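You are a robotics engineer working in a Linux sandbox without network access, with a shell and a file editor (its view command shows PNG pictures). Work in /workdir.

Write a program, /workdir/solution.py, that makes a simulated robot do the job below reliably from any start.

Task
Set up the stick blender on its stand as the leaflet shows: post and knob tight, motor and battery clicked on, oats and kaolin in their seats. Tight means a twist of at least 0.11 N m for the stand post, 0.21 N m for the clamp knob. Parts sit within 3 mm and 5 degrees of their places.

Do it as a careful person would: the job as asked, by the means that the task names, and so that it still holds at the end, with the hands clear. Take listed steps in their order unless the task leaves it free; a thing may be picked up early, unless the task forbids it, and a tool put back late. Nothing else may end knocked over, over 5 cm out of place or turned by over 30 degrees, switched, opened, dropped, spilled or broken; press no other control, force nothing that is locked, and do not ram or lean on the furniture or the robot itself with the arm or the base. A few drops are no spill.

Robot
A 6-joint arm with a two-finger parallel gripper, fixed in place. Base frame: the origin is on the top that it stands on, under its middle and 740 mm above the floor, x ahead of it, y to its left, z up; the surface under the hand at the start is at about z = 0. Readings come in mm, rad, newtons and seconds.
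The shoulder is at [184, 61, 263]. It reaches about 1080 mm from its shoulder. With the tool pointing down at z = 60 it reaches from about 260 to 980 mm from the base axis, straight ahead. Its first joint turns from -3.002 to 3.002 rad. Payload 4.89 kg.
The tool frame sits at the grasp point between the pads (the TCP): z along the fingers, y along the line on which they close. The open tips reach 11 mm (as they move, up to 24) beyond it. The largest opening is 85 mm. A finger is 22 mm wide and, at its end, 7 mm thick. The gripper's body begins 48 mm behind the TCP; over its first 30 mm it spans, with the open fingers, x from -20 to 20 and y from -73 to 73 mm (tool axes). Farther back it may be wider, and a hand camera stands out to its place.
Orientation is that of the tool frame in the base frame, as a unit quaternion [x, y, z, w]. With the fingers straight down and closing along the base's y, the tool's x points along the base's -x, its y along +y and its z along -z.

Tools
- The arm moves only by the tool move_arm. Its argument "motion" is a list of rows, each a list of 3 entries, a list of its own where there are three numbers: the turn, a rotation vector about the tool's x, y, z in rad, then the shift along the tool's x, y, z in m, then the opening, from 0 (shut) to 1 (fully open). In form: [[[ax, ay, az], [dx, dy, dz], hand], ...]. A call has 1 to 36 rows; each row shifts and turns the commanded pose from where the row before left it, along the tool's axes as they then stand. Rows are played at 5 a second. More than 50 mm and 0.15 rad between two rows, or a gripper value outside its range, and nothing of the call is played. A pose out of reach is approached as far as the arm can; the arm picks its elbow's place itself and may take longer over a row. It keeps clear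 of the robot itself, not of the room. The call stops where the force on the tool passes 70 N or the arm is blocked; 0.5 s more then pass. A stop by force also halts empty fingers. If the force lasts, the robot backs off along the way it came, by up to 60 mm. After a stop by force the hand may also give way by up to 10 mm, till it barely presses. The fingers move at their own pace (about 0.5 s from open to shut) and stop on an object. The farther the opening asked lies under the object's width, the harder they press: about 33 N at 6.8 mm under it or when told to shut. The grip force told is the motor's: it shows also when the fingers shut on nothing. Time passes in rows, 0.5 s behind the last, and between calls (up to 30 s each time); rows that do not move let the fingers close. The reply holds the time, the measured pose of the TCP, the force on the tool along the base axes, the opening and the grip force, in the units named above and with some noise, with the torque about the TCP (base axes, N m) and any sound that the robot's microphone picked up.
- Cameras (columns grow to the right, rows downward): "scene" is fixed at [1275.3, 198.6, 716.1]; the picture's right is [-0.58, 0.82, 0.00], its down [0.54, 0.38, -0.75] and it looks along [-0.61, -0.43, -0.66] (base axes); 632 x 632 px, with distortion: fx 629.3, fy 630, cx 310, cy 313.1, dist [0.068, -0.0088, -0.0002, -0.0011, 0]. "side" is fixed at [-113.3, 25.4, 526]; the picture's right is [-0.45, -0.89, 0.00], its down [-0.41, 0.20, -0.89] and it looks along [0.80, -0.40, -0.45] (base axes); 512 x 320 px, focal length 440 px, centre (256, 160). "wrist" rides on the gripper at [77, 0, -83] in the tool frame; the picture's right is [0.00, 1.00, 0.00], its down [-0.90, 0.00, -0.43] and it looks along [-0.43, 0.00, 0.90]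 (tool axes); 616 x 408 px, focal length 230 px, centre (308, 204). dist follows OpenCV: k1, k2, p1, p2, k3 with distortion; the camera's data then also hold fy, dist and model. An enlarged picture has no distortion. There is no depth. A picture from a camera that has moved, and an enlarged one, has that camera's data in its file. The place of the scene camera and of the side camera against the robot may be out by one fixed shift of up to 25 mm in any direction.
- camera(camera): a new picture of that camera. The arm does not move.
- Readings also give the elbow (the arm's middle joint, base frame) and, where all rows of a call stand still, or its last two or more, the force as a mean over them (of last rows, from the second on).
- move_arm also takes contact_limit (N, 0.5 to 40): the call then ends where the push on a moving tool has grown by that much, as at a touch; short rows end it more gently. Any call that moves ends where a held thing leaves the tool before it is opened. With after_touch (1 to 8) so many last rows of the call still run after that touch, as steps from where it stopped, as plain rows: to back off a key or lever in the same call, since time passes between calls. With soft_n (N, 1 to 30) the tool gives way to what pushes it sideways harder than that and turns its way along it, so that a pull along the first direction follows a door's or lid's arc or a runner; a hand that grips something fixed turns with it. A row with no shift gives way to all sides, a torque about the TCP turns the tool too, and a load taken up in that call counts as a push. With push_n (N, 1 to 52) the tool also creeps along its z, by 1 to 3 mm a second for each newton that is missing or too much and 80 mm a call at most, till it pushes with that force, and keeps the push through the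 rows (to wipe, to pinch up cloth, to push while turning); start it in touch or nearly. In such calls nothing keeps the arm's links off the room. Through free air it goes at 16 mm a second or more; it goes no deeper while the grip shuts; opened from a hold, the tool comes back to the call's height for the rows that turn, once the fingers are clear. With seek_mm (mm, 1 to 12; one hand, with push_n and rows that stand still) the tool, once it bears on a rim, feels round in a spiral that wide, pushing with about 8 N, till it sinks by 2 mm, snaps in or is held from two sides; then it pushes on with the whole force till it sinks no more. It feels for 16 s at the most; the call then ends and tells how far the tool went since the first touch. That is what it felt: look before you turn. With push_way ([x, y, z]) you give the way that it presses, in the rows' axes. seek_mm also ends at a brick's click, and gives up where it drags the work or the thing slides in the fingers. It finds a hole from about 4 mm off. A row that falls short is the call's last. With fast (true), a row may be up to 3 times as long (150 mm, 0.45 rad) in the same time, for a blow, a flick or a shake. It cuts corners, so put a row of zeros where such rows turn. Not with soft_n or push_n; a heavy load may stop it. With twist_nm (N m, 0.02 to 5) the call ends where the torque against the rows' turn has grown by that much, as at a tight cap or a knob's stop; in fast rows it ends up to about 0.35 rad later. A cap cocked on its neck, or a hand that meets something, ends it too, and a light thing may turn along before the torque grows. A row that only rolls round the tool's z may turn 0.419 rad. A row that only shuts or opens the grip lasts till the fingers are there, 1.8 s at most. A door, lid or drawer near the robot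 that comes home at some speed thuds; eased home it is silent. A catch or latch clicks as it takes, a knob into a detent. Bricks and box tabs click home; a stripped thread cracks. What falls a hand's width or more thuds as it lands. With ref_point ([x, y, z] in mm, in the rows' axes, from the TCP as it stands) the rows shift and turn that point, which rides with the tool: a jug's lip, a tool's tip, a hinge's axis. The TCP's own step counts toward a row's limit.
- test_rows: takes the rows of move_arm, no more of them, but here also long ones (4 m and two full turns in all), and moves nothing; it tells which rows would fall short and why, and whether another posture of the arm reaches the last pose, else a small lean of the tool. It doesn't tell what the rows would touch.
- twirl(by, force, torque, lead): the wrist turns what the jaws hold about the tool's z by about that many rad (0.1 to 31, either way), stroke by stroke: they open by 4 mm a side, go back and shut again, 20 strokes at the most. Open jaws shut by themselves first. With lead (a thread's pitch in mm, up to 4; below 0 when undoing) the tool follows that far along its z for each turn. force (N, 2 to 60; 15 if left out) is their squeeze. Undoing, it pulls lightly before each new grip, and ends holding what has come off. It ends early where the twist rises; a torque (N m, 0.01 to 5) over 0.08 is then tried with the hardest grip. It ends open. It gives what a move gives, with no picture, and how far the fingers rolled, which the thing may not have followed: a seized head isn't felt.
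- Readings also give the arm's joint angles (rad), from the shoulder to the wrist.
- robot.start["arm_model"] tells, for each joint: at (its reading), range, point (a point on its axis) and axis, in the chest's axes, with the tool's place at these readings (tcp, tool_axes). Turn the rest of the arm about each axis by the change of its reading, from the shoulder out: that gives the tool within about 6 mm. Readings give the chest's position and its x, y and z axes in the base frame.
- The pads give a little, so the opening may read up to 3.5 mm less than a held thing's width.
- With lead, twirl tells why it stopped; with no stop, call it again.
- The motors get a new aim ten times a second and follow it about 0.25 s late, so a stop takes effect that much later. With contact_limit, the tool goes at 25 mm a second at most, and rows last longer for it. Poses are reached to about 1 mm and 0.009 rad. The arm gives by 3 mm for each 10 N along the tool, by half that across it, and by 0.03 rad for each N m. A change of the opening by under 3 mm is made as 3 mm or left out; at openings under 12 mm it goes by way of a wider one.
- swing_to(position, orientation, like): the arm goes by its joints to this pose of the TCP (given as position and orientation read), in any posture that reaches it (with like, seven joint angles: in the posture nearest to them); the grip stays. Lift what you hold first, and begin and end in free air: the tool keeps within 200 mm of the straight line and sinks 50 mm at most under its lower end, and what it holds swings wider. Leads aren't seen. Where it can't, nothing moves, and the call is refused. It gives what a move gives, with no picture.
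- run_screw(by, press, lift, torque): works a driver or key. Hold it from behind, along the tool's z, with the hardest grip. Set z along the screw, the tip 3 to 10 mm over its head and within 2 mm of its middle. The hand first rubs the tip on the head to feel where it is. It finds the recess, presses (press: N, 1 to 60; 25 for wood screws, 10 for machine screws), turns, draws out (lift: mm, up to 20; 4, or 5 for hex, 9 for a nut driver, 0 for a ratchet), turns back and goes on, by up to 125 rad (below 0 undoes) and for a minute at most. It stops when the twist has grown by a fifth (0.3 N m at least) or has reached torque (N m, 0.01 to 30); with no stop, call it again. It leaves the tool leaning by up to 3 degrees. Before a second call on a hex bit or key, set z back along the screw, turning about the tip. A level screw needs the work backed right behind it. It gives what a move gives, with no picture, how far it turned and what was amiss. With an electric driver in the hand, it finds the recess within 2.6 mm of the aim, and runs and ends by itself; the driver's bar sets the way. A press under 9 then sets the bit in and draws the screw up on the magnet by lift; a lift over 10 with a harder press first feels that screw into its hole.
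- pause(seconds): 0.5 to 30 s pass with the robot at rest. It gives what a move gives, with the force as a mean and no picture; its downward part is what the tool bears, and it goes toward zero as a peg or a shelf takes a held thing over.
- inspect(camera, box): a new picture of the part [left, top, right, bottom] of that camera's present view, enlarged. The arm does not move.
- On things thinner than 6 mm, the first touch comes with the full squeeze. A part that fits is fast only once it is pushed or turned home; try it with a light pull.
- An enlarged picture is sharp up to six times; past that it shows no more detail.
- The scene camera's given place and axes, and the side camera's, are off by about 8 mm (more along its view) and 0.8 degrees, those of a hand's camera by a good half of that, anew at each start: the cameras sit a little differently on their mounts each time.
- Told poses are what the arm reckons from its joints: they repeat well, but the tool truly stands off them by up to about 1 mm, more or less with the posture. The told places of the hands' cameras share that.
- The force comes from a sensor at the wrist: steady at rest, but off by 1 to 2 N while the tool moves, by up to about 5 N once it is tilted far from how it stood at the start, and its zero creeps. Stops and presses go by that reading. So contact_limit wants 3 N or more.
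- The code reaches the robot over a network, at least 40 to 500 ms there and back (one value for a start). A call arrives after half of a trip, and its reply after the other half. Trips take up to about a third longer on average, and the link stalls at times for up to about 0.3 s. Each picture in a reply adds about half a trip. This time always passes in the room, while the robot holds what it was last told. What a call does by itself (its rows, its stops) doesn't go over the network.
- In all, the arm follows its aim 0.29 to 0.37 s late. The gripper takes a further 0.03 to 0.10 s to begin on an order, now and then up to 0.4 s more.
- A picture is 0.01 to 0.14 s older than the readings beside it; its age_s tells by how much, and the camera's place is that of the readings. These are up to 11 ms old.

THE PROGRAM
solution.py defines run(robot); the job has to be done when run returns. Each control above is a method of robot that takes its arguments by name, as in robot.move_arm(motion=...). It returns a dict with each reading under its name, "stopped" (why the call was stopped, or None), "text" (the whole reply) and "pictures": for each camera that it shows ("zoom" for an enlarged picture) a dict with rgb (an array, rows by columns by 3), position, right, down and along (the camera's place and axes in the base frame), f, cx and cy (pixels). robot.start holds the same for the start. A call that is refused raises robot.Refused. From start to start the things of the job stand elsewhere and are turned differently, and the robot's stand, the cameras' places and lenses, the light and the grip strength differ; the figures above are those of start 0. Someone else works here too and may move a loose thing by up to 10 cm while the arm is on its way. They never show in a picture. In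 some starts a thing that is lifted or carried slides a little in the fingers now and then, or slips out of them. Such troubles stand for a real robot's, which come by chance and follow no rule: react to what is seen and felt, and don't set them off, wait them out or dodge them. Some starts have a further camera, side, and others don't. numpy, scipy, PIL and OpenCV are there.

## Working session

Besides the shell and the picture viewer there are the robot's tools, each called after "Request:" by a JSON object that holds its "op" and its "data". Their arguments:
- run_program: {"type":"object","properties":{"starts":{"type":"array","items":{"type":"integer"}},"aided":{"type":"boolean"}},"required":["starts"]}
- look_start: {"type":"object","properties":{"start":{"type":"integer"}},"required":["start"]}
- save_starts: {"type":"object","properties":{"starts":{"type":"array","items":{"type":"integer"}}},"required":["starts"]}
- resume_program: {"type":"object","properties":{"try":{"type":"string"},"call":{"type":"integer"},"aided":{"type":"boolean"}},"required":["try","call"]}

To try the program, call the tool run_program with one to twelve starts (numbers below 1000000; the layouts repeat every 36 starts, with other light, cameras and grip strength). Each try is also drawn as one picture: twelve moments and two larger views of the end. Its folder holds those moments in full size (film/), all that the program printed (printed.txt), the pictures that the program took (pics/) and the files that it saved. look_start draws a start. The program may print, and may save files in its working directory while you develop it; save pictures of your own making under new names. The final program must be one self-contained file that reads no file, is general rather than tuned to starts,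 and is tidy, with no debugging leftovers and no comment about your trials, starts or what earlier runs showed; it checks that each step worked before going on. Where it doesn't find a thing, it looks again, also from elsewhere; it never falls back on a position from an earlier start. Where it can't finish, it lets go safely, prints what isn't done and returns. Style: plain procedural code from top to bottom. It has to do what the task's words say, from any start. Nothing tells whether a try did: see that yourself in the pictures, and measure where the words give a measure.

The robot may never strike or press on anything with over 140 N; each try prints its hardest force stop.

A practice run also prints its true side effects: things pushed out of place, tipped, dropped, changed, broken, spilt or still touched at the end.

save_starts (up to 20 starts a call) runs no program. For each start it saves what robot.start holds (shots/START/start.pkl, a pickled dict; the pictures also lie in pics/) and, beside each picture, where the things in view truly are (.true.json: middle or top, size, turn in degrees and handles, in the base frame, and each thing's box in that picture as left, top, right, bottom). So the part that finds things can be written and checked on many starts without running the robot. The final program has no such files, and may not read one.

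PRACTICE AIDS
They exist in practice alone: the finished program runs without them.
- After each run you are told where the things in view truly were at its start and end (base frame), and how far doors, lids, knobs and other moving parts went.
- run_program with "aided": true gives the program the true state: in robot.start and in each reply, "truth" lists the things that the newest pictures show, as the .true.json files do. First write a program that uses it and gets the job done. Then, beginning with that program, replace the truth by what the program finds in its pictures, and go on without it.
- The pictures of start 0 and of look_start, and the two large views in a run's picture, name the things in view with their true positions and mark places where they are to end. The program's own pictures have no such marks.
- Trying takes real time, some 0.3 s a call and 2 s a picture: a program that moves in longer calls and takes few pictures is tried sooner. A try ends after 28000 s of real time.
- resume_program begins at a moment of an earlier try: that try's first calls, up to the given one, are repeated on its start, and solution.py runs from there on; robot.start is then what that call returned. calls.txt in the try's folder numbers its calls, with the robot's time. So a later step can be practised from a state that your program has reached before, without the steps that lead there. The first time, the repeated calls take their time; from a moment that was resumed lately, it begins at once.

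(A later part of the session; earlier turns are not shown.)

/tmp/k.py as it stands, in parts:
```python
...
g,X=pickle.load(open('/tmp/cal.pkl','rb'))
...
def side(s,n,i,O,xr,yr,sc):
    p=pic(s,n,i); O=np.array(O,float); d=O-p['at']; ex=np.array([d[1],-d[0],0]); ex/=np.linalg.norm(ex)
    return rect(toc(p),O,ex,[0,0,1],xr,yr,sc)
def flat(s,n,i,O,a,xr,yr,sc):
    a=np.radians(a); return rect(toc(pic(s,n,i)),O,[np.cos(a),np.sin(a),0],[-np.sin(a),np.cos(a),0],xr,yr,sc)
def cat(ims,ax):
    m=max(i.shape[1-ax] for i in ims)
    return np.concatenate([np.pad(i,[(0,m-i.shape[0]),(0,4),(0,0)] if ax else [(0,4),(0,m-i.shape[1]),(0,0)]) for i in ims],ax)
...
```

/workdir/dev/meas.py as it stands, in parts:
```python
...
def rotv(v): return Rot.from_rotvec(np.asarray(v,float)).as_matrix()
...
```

View /tmp/a.png

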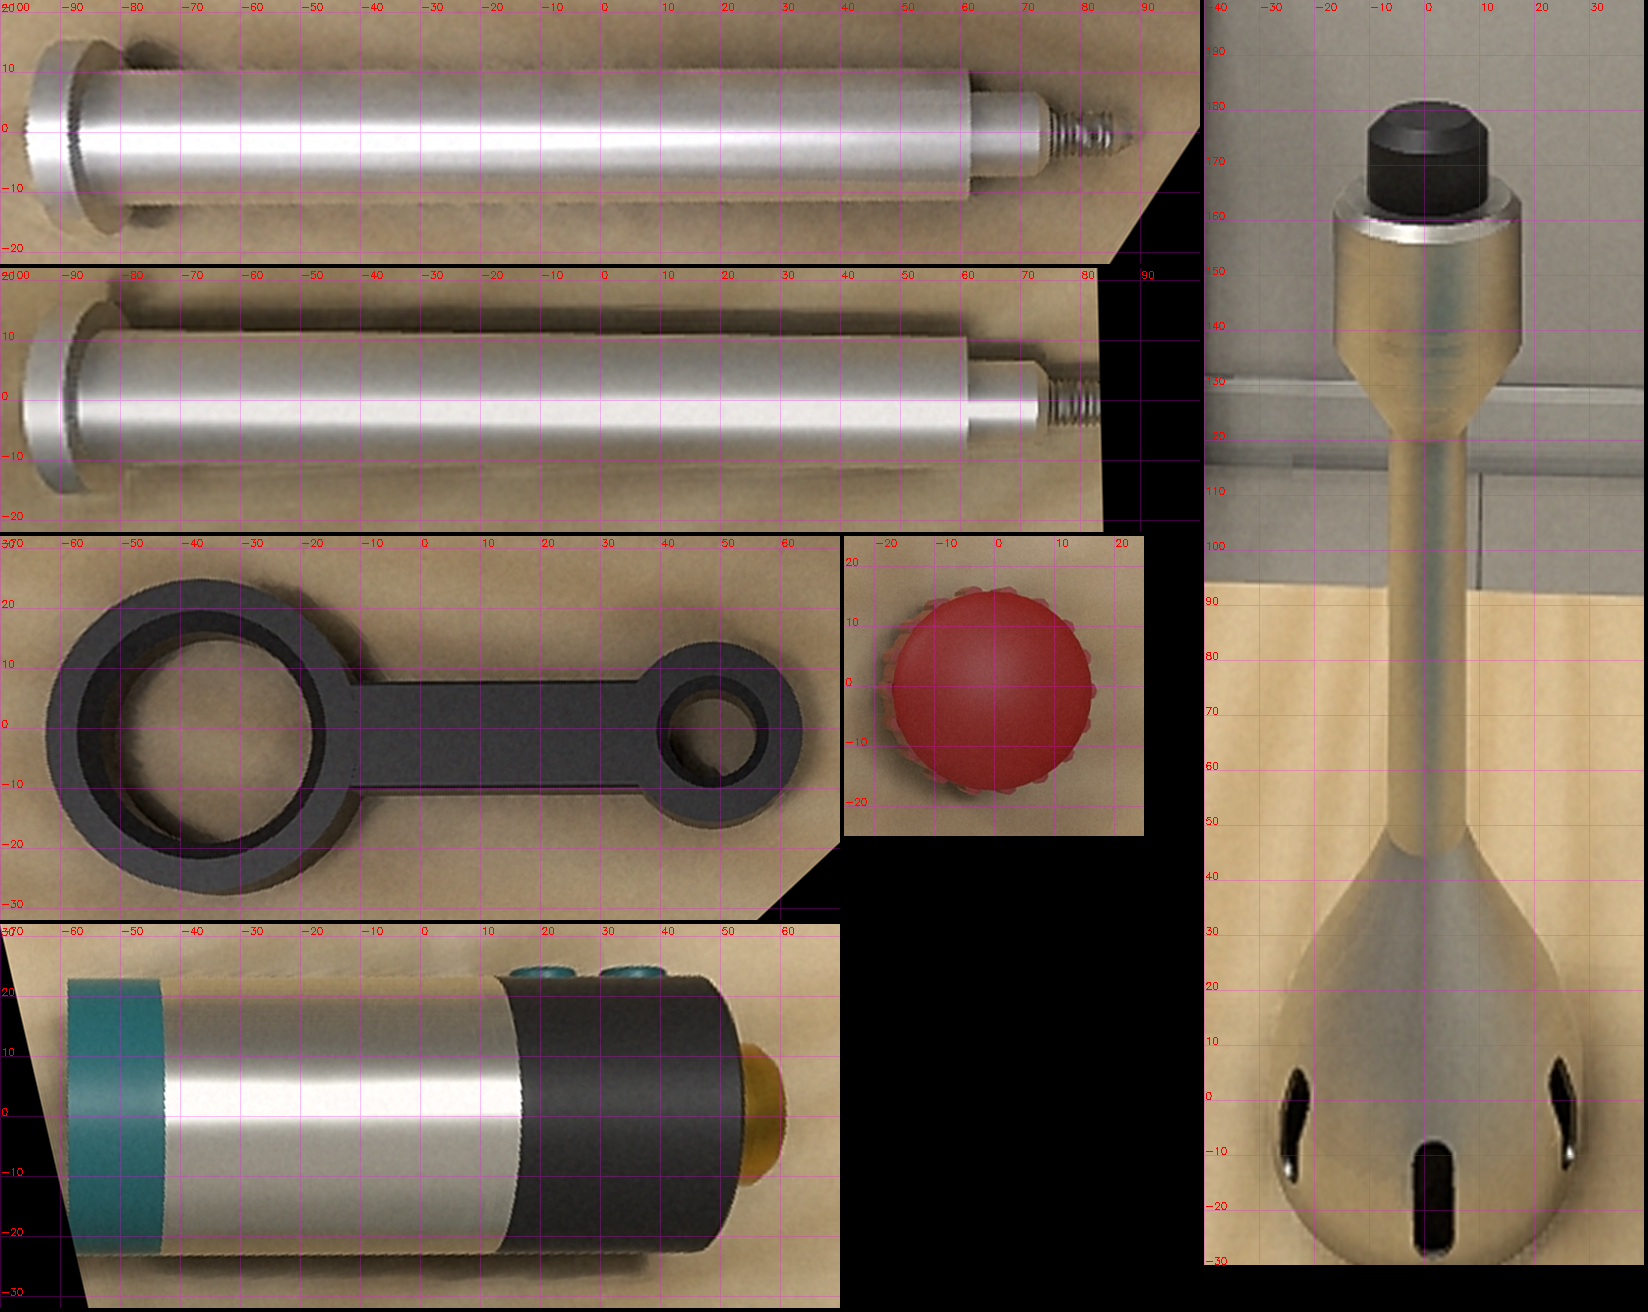

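```bash
cd /workdir/dev; cp /tmp/k.py kk.py; cat > /tmp/k2.py <<'EOF'
import sys; sys.path.insert(0,'/workdir/dev')
from kk import *
b=X[0,2]; st=np.array([X[0,0],X[0,1],0])+rotv([0,0,b])@[-57.5,60,0]
r1=cat([side(3,'battery pack',2,[700,-159,0],(-30,30),(-25,70),5),side(3,'oats dose jar',2,[357,-471,0],(-30,30),(-25,80),5),side(3,'clamp knob',2,[791,-135,0],(-25,25),(-20,40),7),side(3,'blender stand base',2,st,(-15,15),(5,40),12)],1)
r2=cat([side(3,'splash lid',2,[474,-407,0],(-65,65),(-45,65),4.5),flat(3,'splash lid',0,[474,-407,34],0,(-30,30),(-30,30),7)],1)
r3=cat([side(11,'blending jug',1,[951,-369,0],(-105,105),(-30,150),3.2),flat(11,'blending jug',0,[951,-369,120],-2,(-105,105),(-65,65),4)],1)
cv2.imwrite('/tmp/a.png',cat([r1,r2,r3],0))
EOF
python3 /tmp/k2.py
```

```text
(no output)
```

View /tmp/a.png

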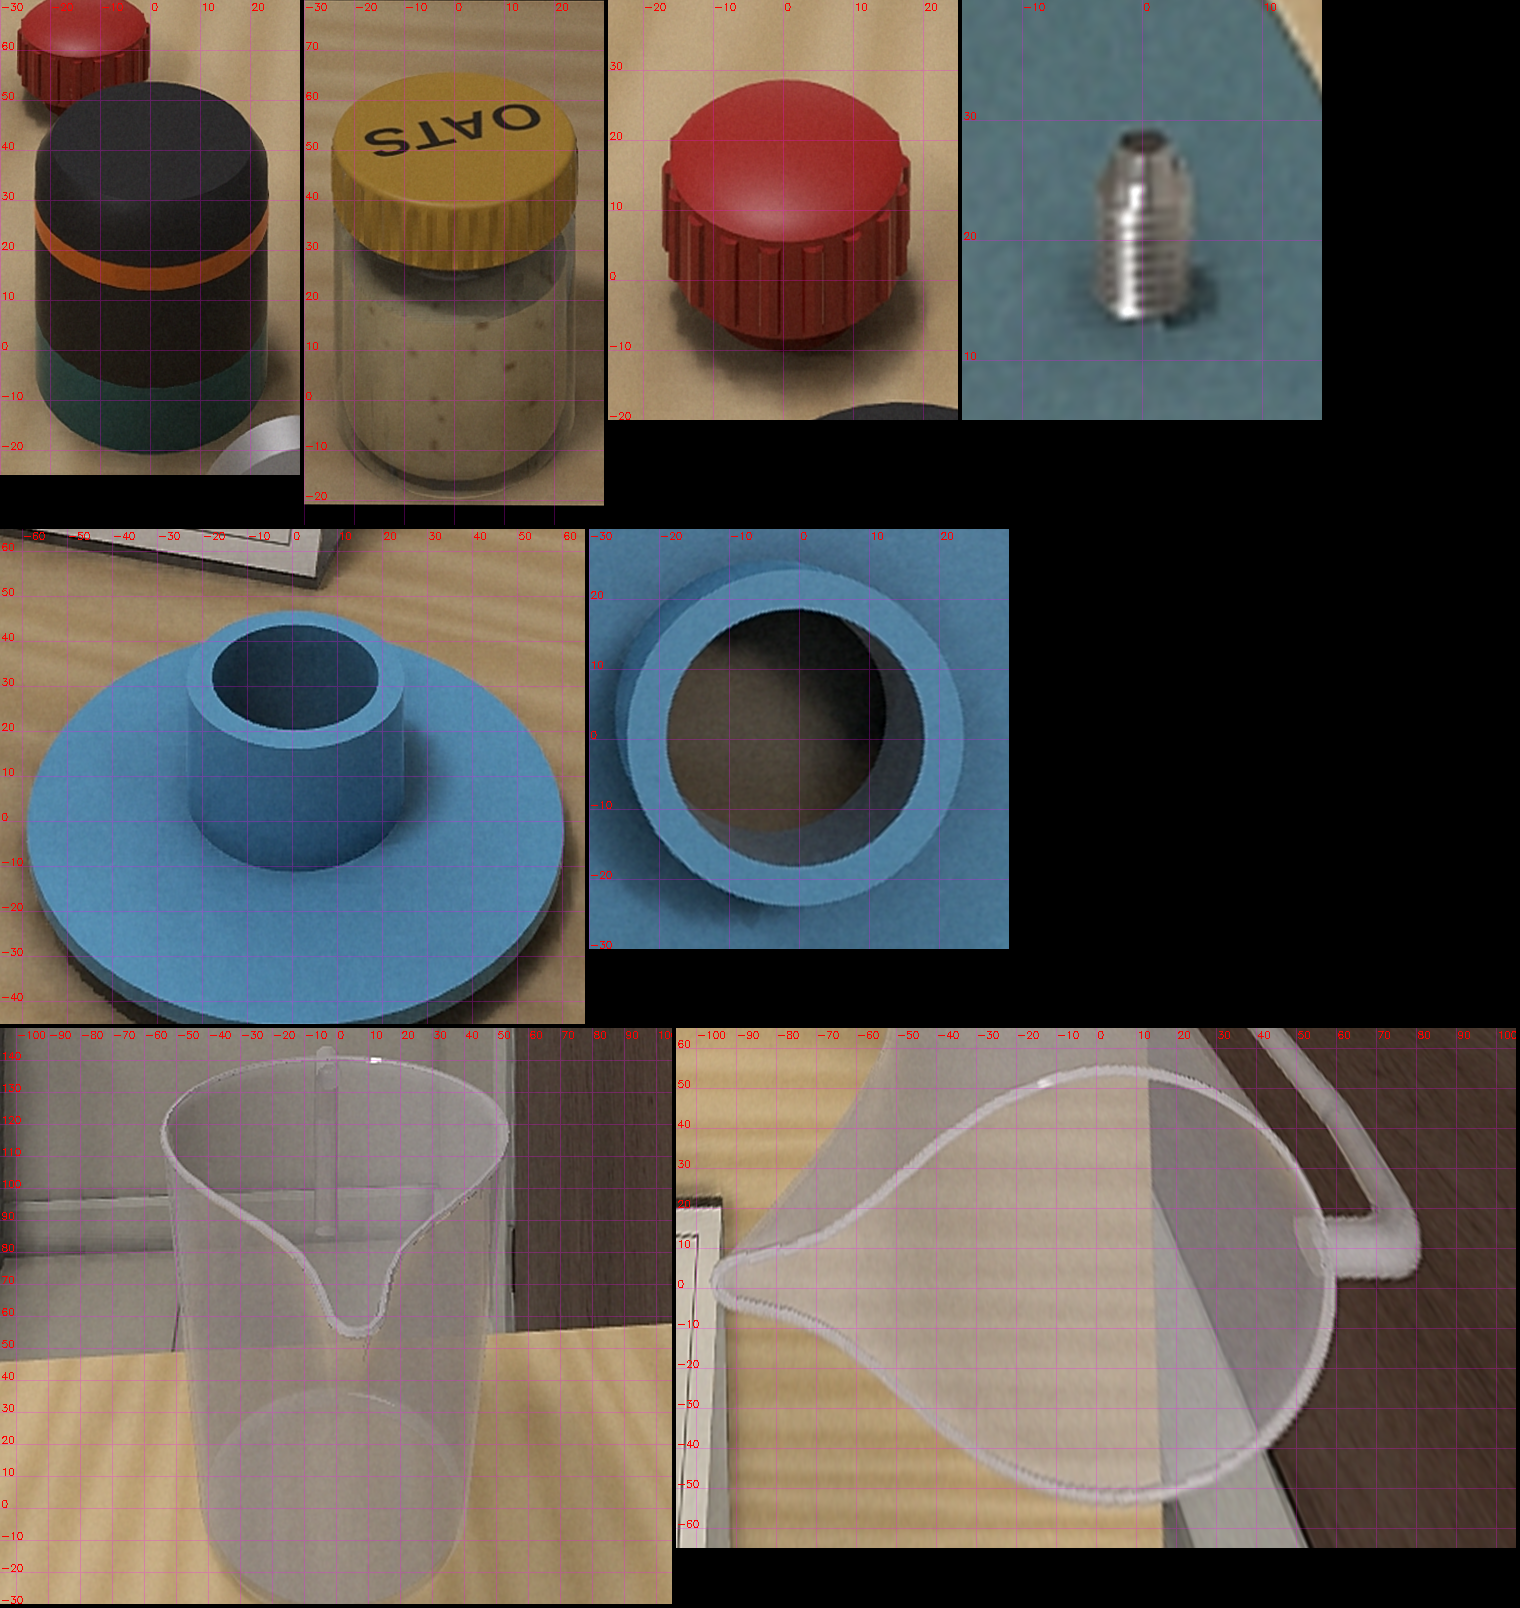

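```bash
mkdir -p /workdir/src && cd /workdir/src && cat > a_head.py <<'EOF'
"""Sets up the stick blender on its stand, in the order of the leaflet.

Lengths are in mm, angles in rad, poses are 4 x 4 matrices in the base frame.
A part's own frame has its origin in the middle of its foot and z along its axis.
"""
import itertools

import cv2
import numpy as np
from scipy.optimize import least_squares
from scipy.spatial.transform import Rotation

# ---------------------------------------------------------------- the robot

SHOULDER = np.array([60.0, 0.0, 263.0])
UPPER_ARM, FOREARM, WRIST_SIDE, WRIST_OUT, TOOL_LENGTH = 425.0, 392.2, 134.0, 99.8, 242.1
JOINT_LOW = np.array([-1.97, -1.2, 0.07, -0.6, 0.4, -2.95])
JOINT_HIGH = np.array([1.9, 1.9, 2.74, 4.4, 2.74, 2.95])
CAMERA_AT = np.array([76.9, 0.0, -82.3])
CAMERA_AXES = np.array([[0.0, -0.9027, -0.4302], [1.0, 0.0, 0.0], [0.0, -0.4302, 0.9027]])
FULL_OPENING = 85.0

# ---------------------------------------------------------------- the parts

# Outlines of the turned parts from foot to top: radius, height, whether a line shows there.
OUTLINES = {
    "post": [(16, 0, 1), (16, 6, 1), (11, 6, 1), (11, 149, 1), (7, 149, 1), (7, 161, 1),
             (5.5, 163, 0), (4, 163, 0), (4, 172, 0), (2, 176, 0)],
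    "shaft": [(27.5, 0, 1), (28, 8, 0), (27, 17, 0), (22, 28, 0), (13, 41, 0), (7, 50, 0), (7, 122, 0),
              (17, 138, 0), (17, 162, 1), (15, 164, 1), (11, 164, 1), (11, 177, 1), (8, 180, 1)],
    "lid": [(49, 0, 0), (49, 7, 0), (58, 7, 1), (58, 11, 1), (24, 11, 1), (24, 34, 1), (18.5, 34, 1)],
    "knob": [(11, 0, 0), (11, 4, 0), (16.8, 4, 1), (16.5, 18, 1), (9, 20.3, 0), (2, 21, 0)],
    "motor": [(23, 0, 1), (23, 16, 1), (23, 71, 1), (23, 104, 1), (11.5, 104, 1), (11.5, 113, 1), (9, 116, 1)],
    "battery": [(23, 0, 1), (23, 11, 1), (23, 27, 1), (23, 31, 1), (23, 39, 1), (20, 44, 1)],
    "oats": [(23, 0, 1), (23, 42, 0), (24, 42, 1), (24, 55, 1)],
    "kaolin": [(23, 0, 1), (23, 42, 0), (24, 42, 1), (24, 55, 1)],
}
# Half of the jug's rim from the spout's tip to where it turns into a circle; the handle is at +x.
SPOUT = [(-100.5, 0, 120), (-98.5, 3.5, 120), (-94, 5.3, 120), (-85, 7.5, 120), (-75, 11, 120), (-65, 17, 120),
         (-55, 26, 120), (-45, 35, 120), (-35, 42.5, 120), (-25, 47.8, 120), (-13.5, 50.7, 120)]
JUG_RIM, JUG_FOOT, JUG_HEIGHT = 52.3, 42.5, 120.0
HOLDER_SPAN, HOLDER_HEIGHT = 85.0, 14.0
PLATE_HALF, PLATE_TOP, RING_TOP = (117.5, 85.0), 15.0, 23.0
JUG_SEAT, STUD, OATS_SEAT, KAOLIN_SEAT = (-57.5, -25.0), (-57.5, 60.0), (80.6, -36.0), (80.6, 46.1)

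# Upright cylinders that enclose each part: x, y, radius, bottom, top.
HULLS = {
    "post": [(0, 0, 16, 0, 6), (0, 0, 11, 0, 149), (0, 0, 7, 149, 163), (0, 0, 4, 163, 176)],
    "jug": [(0, 0, 48, 0, 60), (0, 0, 54, 60, 120), (-52, 0, 22, 70, 120), (-84, 0, 17, 100, 120),
            (66, 0, 12, 98, 116), (85, 0, 8, 40, 112)],
    "shaft": [(0, 0, 28, 0, 28), (0, 0, 20, 28, 46), (0, 0, 7, 46, 125), (0, 0, 17, 125, 164), (0, 0, 11, 164, 180)],
    "lid": [(0, 0, 58, 0, 11), (0, 0, 24, 11, 34)],
    "holder": [(0, 0, 26, 0, 14), (0, 35, 9, 0, 14), (0, 48, 9, 0, 14), (0, 61, 9, 0, 14), (0, 85, 15.5, 0, 14)],
    "knob": [(0, 0, 17, 0, 21)],
    "motor": [(0, 0, 23, 0, 104), (0, 0, 11.5, 104, 116)],
    "battery": [(0, 0, 23, 0, 44)],
    "oats": [(0, 0, 24, 0, 55)],
    "kaolin": [(0, 0, 24, 0, 55)],
}
UP = np.array([0.0, 0.0, 1.0])

# What the program knows while it runs.
state = {}


# ---------------------------------------------------------------- poses

def unit(v):
    return v / np.maximum(np.linalg.norm(v, axis=-1, keepdims=True), 1e-12)


def pose(shift=(0, 0, 0), turn=(0, 0, 0)):
    """The pose with this origin and rotation vector; either may be a list of them."""
    shift, turn = np.broadcast_arrays(np.asarray(shift, float), np.asarray(turn, float))
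    T = np.zeros(shift.shape[:-1] + (4, 4))
    T[..., :3, :3] = Rotation.from_rotvec(turn.reshape(-1, 3).copy()).as_matrix().reshape(shift.shape + (3,))
    T[..., :3, 3] = shift
    T[..., 3, 3] = 1
    return T


def spin(angle):
    return pose(turn=np.asarray(angle, float)[..., None] * UP)


def raised(T, height):
    return pose(np.asarray(height, float)[..., None] * UP) @ T


def inverse(T):
    return np.linalg.inv(T)


def carry(T, points):
    """Points of the frame T in its parent frame."""
    return np.asarray(points, float) @ np.swapaxes(T[..., :3, :3], -1, -2) + T[..., None, :3, 3]


def turn_of(T):
    return Rotation.from_matrix(T[..., :3, :3]).as_rotvec()


def heading(T):
    return np.arctan2(T[1, 0], T[0, 0])


def lean(T):
    return np.arccos(np.clip(T[2, 2], -1, 1))


def wrap(angle):
    return (angle + np.pi) % (2 * np.pi) - np.pi


def grid(*axes):
    return np.array(list(itertools.product(*axes)), float)


EOF
cat > d_edges.py <<'EOF'
# ---------------------------------------------------------------- the lines that a part shows

def circle(middle, radius, height):
    """Points on a level circle, their tangents and the outward directions."""
    count = int(np.clip(radius * 2, 16, 90))
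    angle = np.arange(count) * 2 * np.pi / count
    out = np.stack([np.cos(angle), np.sin(angle), 0 * angle], 1)
    return np.r_[middle, height] + radius * out, np.cross(UP, out), out


def stroke(start, end, step=4.0):
    start, end = np.asarray(start, float), np.asarray(end, float)
    count = int(np.clip(np.linalg.norm(end - start) / step, 1, 24))
    share = (np.arange(count)[:, None] + 0.5) / count
    return start + share * (end - start), np.tile(unit(end - start), (count, 1))


def flanks(low, high, eye):
    """The two lines along which the eye grazes the cone between two (radius, height) pairs."""
    slope = (high[0] - low[0]) / (high[1] - low[1])
    share = (low[0] + slope * (eye[2] - low[1])) / max(np.hypot(eye[0], eye[1]), 1e-6)
    lines = []
    if abs(share) < 0.97:
        for side in (-1, 1):
            angle = np.arctan2(eye[1], eye[0]) + side * np.arccos(share)
            out = np.array([np.cos(angle), np.sin(angle), 0])
            lines.append(stroke(low[0] * out + low[1] * UP, high[0] * out + high[1] * UP, 3.0))
    return lines


def turned_lines(name, eye):
    outline = np.array(OUTLINES[name], float)
    lines = [circle((0, 0), radius, height)[:2] for radius, height, shows in outline if shows]
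    for low, high in zip(outline, outline[1:]):
        if high[1] - low[1] > 3:
            lines += flanks(low, high, eye)
    points, tangents = (np.concatenate(x) for x in zip(*lines))
    rays = points[:, None] + unit(eye - points)[:, None] * np.geomspace(1, 170, 22)[:, None]
    girth = np.interp(rays[..., 2], outline[:, 1] + np.arange(len(outline)) * 1e-3, outline[:, 0], 0, 0)
    seen = (np.hypot(rays[..., 0], rays[..., 1]) > girth - 0.15).all(1)
    return points[seen], tangents[seen]


def ring_lines(middle, outer, lip, bore, bottom, top, eye):
    """A ring with a chamfered bore, seen from above."""
    lines = [circle(middle, outer, top)[:2], circle(middle, lip, top)[:2]]
    points, tangents, out = circle(middle, outer, bottom)
    near = (unit(eye - points) * out).sum(1) > 0.15
    lines.append((points[near], tangents[near]))
    points, tangents, out = circle(middle, bore, bottom)
    ray = eye - points
    leaves = points + ray * ((top - bottom) / ray[:, 2:])
    far = ((ray * out).sum(1) < 0) & (np.linalg.norm(leaves[:, :2] - middle, axis=1) < bore)
    return lines + [(points[far], tangents[far])]


def base_lines(eye):
    lines = ring_lines(JUG_SEAT, 50.0, 46.5, 43.9, PLATE_TOP, RING_TOP, eye)
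    for seat in (OATS_SEAT, KAOLIN_SEAT):
        lines += ring_lines(seat, 30.1, 26.5, 24.2, PLATE_TOP, RING_TOP, eye)[:2]
    x, y = PLATE_HALF
    for side in (-1, 1):
        lines.append(stroke((14 - x, side * y, PLATE_TOP), (x - 14, side * y, PLATE_TOP)))
        lines.append(stroke((side * x, 14 - y, PLATE_TOP), (side * x, y - 14, PLATE_TOP)))
    return tuple(np.concatenate(x) for x in zip(*lines))


def holder_lines(eye):
    lines = ring_lines((0, 0), 26.0, 20.8, 18.0, 0, HOLDER_HEIGHT, eye)
    lines += ring_lines((0, HOLDER_SPAN), 15.5, 9.5, 7.5, 0, HOLDER_HEIGHT, eye)
    points, tangents = (np.concatenate(x) for x in zip(*lines))
    free = (np.abs(points[:, 0]) > 10) | (points[:, 1] < 23) | (points[:, 1] > 74.5)
    lines = [(points[free], tangents[free])]
    for x in (-9, 9):
        height = HOLDER_HEIGHT if (eye[0] - x) * x < 0 else 0
        lines.append(stroke((x, 27, height), (x, 70, height), 2.5))
    return tuple(np.concatenate(x) for x in zip(*lines))


def jug_rim():
    """Points along the middle of the rim, once round."""
    angle = np.radians(np.arange(97.5, 0, -7.5))
    half = np.vstack([SPOUT, np.stack([JUG_RIM * np.cos(angle), JUG_RIM * np.sin(angle), 0 * angle + JUG_HEIGHT], 1)])
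    return np.vstack([half, [(JUG_RIM, 0, JUG_HEIGHT)], half[:0:-1] * (1, -1, 1)])


def jug_lines(eye):
    rim = jug_rim()
    points = np.vstack([rim, (rim + np.roll(rim, -1, 0)) / 2])
    tangents = unit(np.vstack([np.roll(rim, -1, 0) - np.roll(rim, 1, 0), np.roll(rim, -1, 0) - rim]))
    across = unit(np.cross(tangents, eye - points))
    lines = [(points + side * across, tangents) for side in (-1.15, 1.15)]
    lines.append(circle((0, 0), JUG_FOOT, 1.0)[:2])
    for points, tangents in flanks((JUG_FOOT, 0), (JUG_RIM + 0.5, JUG_HEIGHT), eye):
        if points[0, 0] > -15:
            lines.append((points, tangents))
    return tuple(np.concatenate(x) for x in zip(*lines))


def lines_of(name, eye):
    """Points on the lines that the part shows to an eye in its frame, and their tangents."""
    special = {"base": base_lines, "holder": holder_lines, "jug": jug_lines}
    return special[name](eye) if name in special else turned_lines(name, eye)


# ---------------------------------------------------------------- fitting those lines to pictures

def pixels(view, points):
    local = (points - view["at"]) @ view["axes"]
    return view["f"] * local[..., :2] / np.maximum(local[..., 2:], 1.0) + view["middle"]


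def sample(image, uv, outside=0.0):
    flat = np.clip(uv.reshape(-1, 2), -10, 5000).astype(np.float32)
    padded = np.pad(flat, ((0, -len(flat) % 512), (0, 0))).reshape(-1, 512, 2)
    values = cv2.remap(image, padded, None, cv2.INTER_LINEAR, borderValue=(outside,) * 4)
    return values.reshape(-1, *image.shape[2:])[:len(flat)].reshape(uv.shape[:-1] + image.shape[2:])


def in_picture(view, uv, border=4):
    height, width = view["lab"].shape[:2]
    return (uv > border).all(-1) & (uv[..., 0] < width - border) & (uv[..., 1] < height - border)


def normals(view, points, tangents):
    along = unit(pixels(view, points + 0.1 * tangents) - pixels(view, points))
    return np.stack([-along[..., 1], along[..., 0]], -1)


def zoom_at(view, points):
    """Pixels for each mm."""
    return view["f"] / max(np.median((points - view["at"]) @ view["axes"][:, 2]), 30.0)


def nearest_edges(view, points, tangents, reach):
    """For each point the edge that the picture shows across its line, and how clear that is (0 to 1)."""
    uv, across, scale = pixels(view, points), normals(view, points, tangents), zoom_at(view, points)
    span = max(reach * scale, 1.5)
    step = max(0.5, span / 16)
    offsets = np.arange(-np.ceil(span / step) - 2, np.ceil(span / step) + 3) * step
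    line = uv[:, None] + offsets[:, None] * across[:, None]
    along = across[:, None, ::-1] * (1, -1)
    colours = np.mean([sample(view["lab"], line + k * along) for k in (-3, -1.5, 0, 1.5, 3)], 0)
    slope = np.linalg.norm(colours[:, 2:] - colours[:, :-2], axis=2) / (2 * step)
    before, middle, after = slope[:, :-2], slope[:, 1:-1], slope[:, 2:]
    clear = np.where((middle >= before) & (middle > after), middle ** 2 / (middle ** 2 + view["grain"] ** 2), 0)
    pick = (clear * middle ** 0.3 * np.exp(-(offsets[2:-2] / span) ** 2)).argmax(1)[:, None]
    before, middle, after, clear = (np.take_along_axis(x, pick, 1)[:, 0] for x in (before, middle, after, clear))
    found = offsets[2:-2][pick[:, 0]] + step * np.clip(
        0.5 * (before - after) / np.minimum(before - 2 * middle + after, -1e-6), -1, 1)
    return uv + found[:, None] * across, across / scale, clear


def edge_scores(view, points, tangents, poses, blur):
    """How well the picture bears out the lines at each of many poses, with a leeway of blur mm."""
    placed = carry(poses, points)
    sigma = max(0.5 * blur * zoom_at(view, placed[len(poses) // 2]), 0.7)
    smooth = cv2.GaussianBlur(view["lab"], (0, 0), sigma)
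    uv = pixels(view, placed)
    across = normals(view, placed, tangents @ np.swapaxes(poses[:, :3, :3], 1, 2))
    slope = np.linalg.norm(sample(smooth, uv + sigma * across) - sample(smooth, uv - sigma * across), axis=-1)
    return (in_picture(view, uv, sigma + 2) * slope / (slope + 6.0)).sum(1)


def visible_lines(name, T, view):
    points, tangents = lines_of(name, carry(inverse(T), [view["at"]])[0])
    placed = carry(T, points)
    keep = in_picture(view, pixels(view, placed)) & ~hidden(view, placed, name)
    return points[keep], tangents[keep]


def fit(name, T, views, pivot, spread, search=None, blur=2.0):
    """The pose near T at which the part fits the pictures best, and the share of its lines found there.

    The pose may shift and turn in the frame pivot by about spread (x, y, z and the three turns).
    search lists such changes to be tried first.
    """
    spread = np.asarray(spread, float)
    free = spread > 0
    part = inverse(pivot) @ T

    def placed(change):
        return pivot @ pose(change[..., :3], change[..., 3:]) @ part

    def misfit(values, matches):
        trial = np.zeros(6)
        trial[free] = values
        T = placed(trial)
        gaps = [((pixels(view, carry(T, points)) - uv) * across).sum(1) * clear
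                for view, points, uv, across, clear in matches]
        return np.concatenate(gaps + [np.repeat(0.08 * values / spread[free], 12)])

    starts = [np.zeros(6)]
    if search is not None:
        score = np.zeros(len(search))
        for view in views:
            points, tangents = visible_lines(name, T, view)
            thin = max(1, len(points) // 160)
            if len(points) > 10:
                score += thin * edge_scores(view, points[::thin], tangents[::thin], placed(search), blur)
        starts = []
        marks = carry(placed(search), [(0, 0, 0), (0, 0, HEIGHTS[name]), (HEIGHTS[name] / 2, 0, 0)])
        for _ in range(3):
            best = score.argmax()
            starts.append(search[best].copy())
            score[np.linalg.norm(marks - marks[best], axis=2).max(1) < 2.2 * blur] = -1
    results = [(0.0, 0.0, T)]
    for change in starts:
        for reach in (1.5 * blur, blur, 1.2, 0.8):
            matches = []
            for view in views:
                points, tangents = visible_lines(name, placed(change), view)
                if len(points) > 10:
                    now = placed(change)
                    matches.append((view, points) + nearest_edges(view, carry(now, points), tangents @ now[:3, :3].T, reach))
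            if not matches:
                break
            change[free] = least_squares(misfit, change[free], loss="cauchy", f_scale=0.3 * reach, args=(matches,),
                                         x_scale=np.array([1, 1, 1, 0.01, 0.01, 0.01])[free], max_nfev=6).x
        else:
            found = []
            for view, points, uv, across, clear in matches:
                gap = ((pixels(view, carry(placed(change), points)) - uv) * across).sum(1)
                found.append(clear * np.exp(-(gap / (0.45 + 0.5 * np.linalg.norm(across[0]))) ** 2))
            found = np.concatenate(found)
            share = found.sum() / (len(found) + 15)
            results.append((share - 0.004 * np.sum((change[free] / spread[free]) ** 2) ** 0.5, share, placed(change)))
    _, share, T = max(results, key=lambda result: result[0])
    return T, share


EOF
python3 - <<'EOF'
import re
s=open('a_head.py').read()
s=s.replace('UP = np.array([0.0, 0.0, 1.0])\n','HEIGHTS = {"base": 200.0, **{name: max(piece[4] for piece in hull) for name, hull in HULLS.items()}, "holder": 120.0}\nUP = np.array([0.0, 0.0, 1.0])\n')
open('a_head.py','w').write(s)
EOF
cd ../dev; cat > refine.py <<'EOF'
import pickle,sys
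exec(open('../src/a_head.py').read()); exec(open('../src/d_edges.py').read())
np.set_printoptions(precision=2, suppress=True, linewidth=160)
import kk
def hidden(view,P,name): return np.zeros(len(P),bool)
def V(s,n,i):
    p=kk.pic(s,n,i); return dict(at=p['at'],axes=p['axes'],f=p['f'],middle=p['mid'],lab=p['lab'],rgb=p['rgb'],grain=1.0)
TR={3:{'stand post':(561,-203,-169),'blender motor':(929,-56,-3),'stand blender shaft':(916,-179,0),'splash lid':(474,-407,0),'holder arm':(464,-294,101),'oats dose jar':(357,-471,0),'kaolin dose jar':(319,-260,0),'clamp knob':(791,-135,0),'battery pack':(700,-159,0),'blending jug':(950,-357,-142),'blender stand base':(700,-349,174)},
11:{'stand post':(523,-289,146),'blender motor':(745,-117,-23),'stand blender shaft':(882,-216,0),'splash lid':(430,-413,0),'holder arm':(340,-240,31),'oats dose jar':(567,-224,0),'kaolin dose jar':(628,-132,0),'clamp knob':(552,-112,0),'battery pack':(403,-101,0),'blending jug':(951,-369,-2),'blender stand base':(714,-312,-88)}}
SH={'stand post':'post','blender motor':'motor','stand blender shaft':'shaft','splash lid':'lid','holder arm':'holder','oats dose jar':'oats','kaolin dose jar':'kaolin','clamp knob':'knob','battery pack':'battery','blending jug':'jug','blender stand base':'base'}
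def tpose(n,x,y,a):
    T=pose((x,y,0),(0,0,np.radians(a)))
    if n=='post': return T@pose((0,0,13.05),(0,np.radians(91.92),0))@pose((0,0,-88))
    if n=='motor': return T@pose((0,0,23),(0,np.pi/2,0))@pose((0,0,-58))
    if n=='holder': return T@pose((0,-37.25,0))
    if n=='jug': return T@pose((4.5,0,0))
    return T
def draw(name,T,v,s=1):
    im=cv2.resize(v['rgb'][:,:,::-1].copy(),None,fx=s,fy=s)
    P,t=visible_lines(name,T,v)
    for u in pixels(v,carry(T,P)): cv2.circle(im,tuple(int(k) for k in ((u+.5)*s-.5)*16),12,(0,255,0),-1,cv2.LINE_AA,4)
    return im
if __name__=='__main__':
  for N,n in SH.items():
    data=[]
    for s in (3,11):
        vs=[V(s,N,i) for i in range(len(kk.D[s][N]))]; T0=tpose(n,*TR[s][N]); pv=pose((*TR[s][N][:2],0))
        T,sh=fit(n,T0,vs,pv,(5,5,0,0,0,0 if n in OUTLINES and n not in('post','motor') else .1))
        print(n,s,round(sh,2),(T[:3,3]-T0[:3,3]),np.degrees(turn_of(T@inverse(T0))),[round(fit(n,T0,[v],pv,(5,5,0,0,0,.1))[1],2) for v in vs])
        data+=[(v,T) for v in vs]
    def gaps(get,reach=1.5):
        M=[]
        for v,T in data:
            eye=carry(inverse(T),[v['at']])[0]; P,t=get(eye); 
            uv,ac,cl=nearest_edges(v,carry(T,P),t@T[:3,:3].T,reach); cl=cl*in_picture(v,uv)
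            M.append((v,T,P,uv,ac,cl))
        return M
    def solve(M,sel,dirs):
        def res(x):
            o=[x*.3]
            for v,T,P,uv,ac,cl in M:
                k=sel(P); out=unit(P[k]*(1,1,0))
                Q=P[k]+dirs(P[k],out,x); o.append(((pixels(v,carry(T,Q))-uv[k])*ac[k]).sum(1)*cl[k])
            return np.concatenate(o)
        r=least_squares(res,np.zeros(2),loss='cauchy',f_scale=.3); return r.x,len(r.fun),np.median(np.abs(r.fun)).round(2)
    if n in OUTLINES:
        M=gaps(lambda e:turned_lines(n,e))
        for r,z,sh in OUTLINES[n]:
            if sh: x,k,m=solve(M,lambda P:(np.abs(P[:,2]-z)<.01)&(np.abs(np.hypot(P[:,0],P[:,1])-r)<.01),lambda P,o,x:o*x[0]+UP*x[1]); print('    ',(r,z),x+(r,z),k,m)
        for a,b in zip(OUTLINES[n],OUTLINES[n][1:]):
            if b[1]-a[1]>3: x,k,m=solve(M,lambda P:(P[:,2]>a[1]+.1)&(P[:,2]<b[1]-.1),lambda P,o,x:o*(x[0]+(x[1]-x[0])*(P[:,2:]-a[1])/(b[1]-a[1]))); print('      flank',a[1],b[1],x+(a[0],b[0]),k,m)
    if n in('holder','base'):
        M=gaps(lambda e:lines_of(n,e))
        rings=[((0,0),26,14),((0,0),20.8,14),((0,0),18,0),((0,85),15.5,14),((0,85),9.5,14),((0,85),7.5,0)] if n=='holder' else [(JUG_SEAT,50,23),(JUG_SEAT,46.5,23),(JUG_SEAT,43.9,15),(OATS_SEAT,30.1,23),(OATS_SEAT,26.5,23),(KAOLIN_SEAT,30.1,23),(KAOLIN_SEAT,26.5,23)]
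        for c,r,z in rings:
            x,k,m=solve(M,lambda P:(np.abs(P[:,2]-z)<.01)&(np.abs(np.linalg.norm(P[:,:2]-c,axis=1)-r)<.01),lambda P,o,x:unit(P-np.r_[c,z])*x[0]+UP*x[1]); print('    ',(r,z),x+(r,z),k,m,solve(M,lambda P:(np.abs(P[:,2]-z)<.01)&(np.abs(np.linalg.norm(P[:,:2]-c,axis=1)-r)<.01),lambda P,o,x:np.r_[x,0]+0*P)[0])
    if n=='jug':
        M=gaps(lambda e:lines_of(n,e))
        for p in list(SPOUT)+[(0,52,120),(37,37,120),(52,0,120)]:
            x,k,m=solve(M,lambda P:np.linalg.norm(np.c_[P[:,0],np.abs(P[:,1]),P[:,2]]-p,axis=1)<6,lambda P,o,x:np.c_[0*P[:,0],np.sign(P[:,1]),0*P[:,0]]*x[0]*(abs(p[1])>1)+np.array([x[0],0,0])*(abs(p[1])<1)+UP*x[1]); print('    ',p,x,k,m)
        print(solve(M,lambda P:P[:,2]<1.1,lambda P,o,x:o*x[0]+UP*x[1]))
        cv2.imwrite('/tmp/a.png',np.vstack([np.hstack([draw(n,T,v) for v,T in data[i:i+2]]) for i in (0,2)]))
EOF
time python3 refine.py
```

```text
post 3 0.65 [-0.87  1.55  0.  ] [-0.   0.   0.2] [np.float64(0.7), np.float64(0.74), np.float64(0.7)]
post 11 0.72 [-0.77  0.16  0.  ] [ 0.   -0.   -0.46] [np.float64(0.63), np.float64(0.74), np.float64(0.76)]
     (16, 0) [15.63 -0.2 ] 102 0.12
     (16, 6) [15.79  6.04] 146 0.17
     (11, 6) [10.74  6.01] 74 0.13
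     (11, 149) [ 10.76 148.47] 89 0.25
     (7, 149) [  6.67 148.54] 29 0.13
     (7, 161) [  7.01 160.2 ] 61 0.42
      flank 0 6 [15.81 15.8 ] 26 0.14
      flank 6 149 [11.09 11.04] 290 0.17
      flank 149 161 [7.09 7.02] 50 0.12
      flank 163 172 [3.76 3.88] 38 0.25
      flank 172 176 [3.99 1.99] 14 0.11
motor 3 0.59 [-2.3  -0.49  0.  ] [0.   0.   0.13] [np.float64(0.6), np.float64(0.73), np.float64(0.78)]
motor 11 0.55 [-1.34  0.52 -0.  ] [-0.   -0.    0.06] [np.float64(0.59), np.float64(0.77), np.float64(0.71)]
     (23, 0) [22.84  0.51] 256 0.2
     (23, 16) [22.55 15.87] 143 0.2
     (23, 71) [22.74 71.02] 143 0.21
     (23, 104) [ 22.13 105.74] 143 0.25
     (11.5, 104) [ 11.5 104. ] 2 0.0
     (11.5, 113) [ 12.09 113.35] 34 0.21
     (9, 116) [  9.78 116.76] 26 0.13
      flank 0 16 [22.68 22.87] 62 0.33
      flank 16 71 [23.02 23.07] 218 0.39
      flank 71 104 [22.8  22.83] 134 0.27
      flank 104 113 [11.59 12.12] 6 0.14
shaft 3 0.53 [-0.94 -0.39  0.  ] [0. 0. 0.] [np.float64(0.62), np.float64(0.57)]
shaft 11 0.6 [-0.59 -0.58  0.  ] [0. 0. 0.] [np.float64(0.74), np.float64(0.6), np.float64(0.58)]
     (27.5, 0) [28.14  0.3 ] 120 0.47
     (17, 162) [ 16.96 163.2 ] 130 0.11
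     (15, 164) [ 14.96 165.38] 120 0.11
     (11, 164) [ 10.76 163.24] 60 0.37
     (11, 177) [ 10.9  176.26] 83 0.09
     (8, 180) [  7.93 179.31] 82 0.07
      flank 0 8 [27.93 28.11] 22 0.18
      flank 8 17 [28.24 26.83] 32 0.14
      flank 17 28 [25.78 20.25] 34 0.14
      flank 28 41 [23.68 10.85] 42 0.32
      flank 41 50 [11.58  7.18] 18 0.08
      flank 50 122 [7.06 6.93] 198 0.05
      flank 122 138 [ 5.82 16.2 ] 50 0.07
      flank 138 162 [16.96 17.04] 82 0.08
      flank 164 177 [10.89 10.92] 42 0.09
lid 3 0.54 [-0.62  0.41  0.  ] [0. 0. 0.] [np.float64(0.86), np.float64(0.59), np.float64(0.5)]
lid 11 0.54 [-0.43  0.45  0.  ] [0. 0. 0.] [np.float64(0.87), np.float64(0.6), np.float64(0.53)]
     (58, 7) [58.08  8.28] 211 0.1
     (58, 11) [58.11  8.81] 542 0.18
     (24, 11) [24.06 10.89] 137 0.18
     (24, 34) [24.06 33.4 ] 290 0.15
     (18.5, 34) [18.38 33.36] 224 0.14
      flank 0 7 [49. 49.] 2 0.0
      flank 7 11 [58.07 58.07] 14 0.12
      flank 11 34 [23.84 23.9 ] 86 0.15
holder 3 0.65 [-0.92  1.14  0.  ] [0.   0.   0.39] [np.float64(0.79), np.float64(0.65), np.float64(0.66)]
holder 11 0.67 [0.17 0.79 0.  ] [0.   0.   0.32] [np.float64(0.78), np.float64(0.64), np.float64(0.64)]
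     (26, 14) [26.03 13.57] 272 0.17 [0.08 0.07]
     (20.8, 14) [20.71 13.72] 248 0.15 [-0.05 -0.02]
     (18, 0) [18.67 -0.49] 90 0.29 [-0.38 -0.38]
     (15.5, 14) [15.09 13.39] 146 0.15 [ 0.43 -0.2 ]
     (9.5, 14) [ 9.29 13.62] 116 0.17 [0.12 0.12]
     (7.5, 0) [ 7.73 -0.32] 24 0.12 [-0.11  0.05]
oats 3 0.53 [0.22 0.68 0.  ] [0. 0. 0.] [np.float64(0.68), np.float64(0.54), np.float64(0.56)]
oats 11 0.58 [-0.31 -0.32  0.  ] [0. 0. 0.] [np.float64(0.68), np.float64(0.53), np.float64(0.55)]
     (23, 0) [23.64  0.83] 133 0.2
     (24, 42) [24.01 42.43] 139 0.22
     (24, 55) [23.93 54.  ] 290 0.22
      flank 0 42 [23.29 23.26] 112 0.41
      flank 42 55 [24.32 24.14] 50 0.18
kaolin 3 0.54 [-0.1   1.01  0.  ] [0. 0. 0.] [np.float64(0.67), np.float64(0.57), np.float64(0.57)]
kaolin 11 0.51 [-1.13 -0.5   0.  ] [0. 0. 0.] [np.float64(0.66), np.float64(0.57), np.float64(0.56)]
     (23, 0) [23.65  0.93] 131 0.13
     (24, 42) [24.  42.8] 138 0.17
     (24, 55) [24.01 54.13] 290 0.16
      flank 0 42 [23.48 23.8 ] 112 0.19
      flank 42 55 [24.34 24.23] 50 0.21
knob 3 0.68 [-0.36 -0.63  0.  ] [0. 0. 0.] [np.float64(0.68), np.float64(0.59), np.float64(0.6)]
knob 11 0.71 [ 0.   -0.32  0.  ] [0. 0. 0.] [np.float64(0.69), np.float64(0.58), np.float64(0.61)]
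     (16.8, 4) [16.68  4.85] 104 0.18
     (16.5, 18) [16.59 17.95] 200 0.08
      flank 0 4 [11. 11.] 2 0.0
      flank 4 18 [16.96 16.59] 50 0.19
battery 3 0.59 [-0.95 -0.35  0.  ] [0. 0. 0.] [np.float64(0.8), np.float64(0.54), np.float64(0.55)]
battery 11 0.62 [-0.65 -0.11  0.  ] [0. 0. 0.] [np.float64(0.79), np.float64(0.54), np.float64(0.55)]
     (23, 0) [22.9  -1.14] 133 0.11
     (23, 11) [22.98 11.05] 133 0.07
     (23, 27) [23.12 28.97] 133 0.11
     (23, 31) [23.08 33.01] 134 0.08
     (23, 39) [23.26 38.66] 214 0.13
     (20, 44) [20.05 43.29] 242 0.08
      flank 0 11 [22.9  22.78] 38 0.16
      flank 11 27 [22.91 23.07] 62 0.08
      flank 27 31 [22.91 22.91] 14 0.16
      flank 31 39 [23.18 23.03] 26 0.13
      flank 39 44 [22.91 19.91] 10 0.1
jug 3 0.49 [-0.23 -0.78  0.  ] [0.   0.   0.96] [np.float64(0.54), np.float64(0.44)]
jug 11 0.52 [ 1.26 -0.12  0.  ] [ 0.    0.   -1.16] [np.float64(0.54), np.float64(0.5)]
     (-100.5, 0, 120) [-0.7  -0.06] 49 0.36
     (-98.5, 3.5, 120) [0.35 0.02] 74 0.41
     (-94, 5.3, 120) [0.07 0.12] 66 0.27
     (-85, 7.5, 120) [-0.09  0.11] 50 0.24
     (-75, 11, 120) [ 0.07 -0.19] 50 0.26
     (-65, 17, 120) [ 0.29 -0.38] 34 0.26
     (-55, 26, 120) [ 0.29 -0.78] 18 0.29
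     (-45, 35, 120) [-0.17 -0.78] 18 0.3
     (-35, 42.5, 120) [ 0.09 -0.79] 34 0.32
     (-25, 47.8, 120) [ 0.02 -0.8 ] 34 0.31
     (-13.5, 50.7, 120) [-0.38 -0.05] 36 0.16
     (0, 52, 120) [-0.36 -0.04] 50 0.2
     (37, 37, 120) [0.07 0.07] 50 0.33
     (52, 0, 120) [ 0.49 -0.13] 26 0.07
(array([-0.32,  0.35]), 342, np.float64(0.25))
base 3 0.78 [-0.16 -0.04  0.  ] [ 0.    0.   -0.19] [np.float64(0.83), np.float64(0.77), np.float64(0.76)]
base 11 0.81 [-0.43 -0.47  0.  ] [0.   0.   0.27] [np.float64(0.83), np.float64(0.78), np.float64(0.8)]
     (50, 23) [50.1  23.09] 542 0.11 [-0.18 -0.03]
     (46.5, 23) [46.61 23.25] 542 0.1 [-0.19  0.03]
     (43.9, 15) [43.61 15.24] 323 0.09 [-0.23 -0.12]
     (30.1, 23) [30.06 23.09] 362 0.14 [ 0.28 -0.08]
     (26.5, 23) [26.64 23.19] 320 0.15 [0.11 0.02]
     (30.1, 23) [30.1 23.1] 362 0.12 [0.21 0.16]
     (26.5, 23) [26.69 23.22] 320 0.14 [0.22 0.21]
real	0m13.117s
user	0m12.378s
sys	0m0.903s
```

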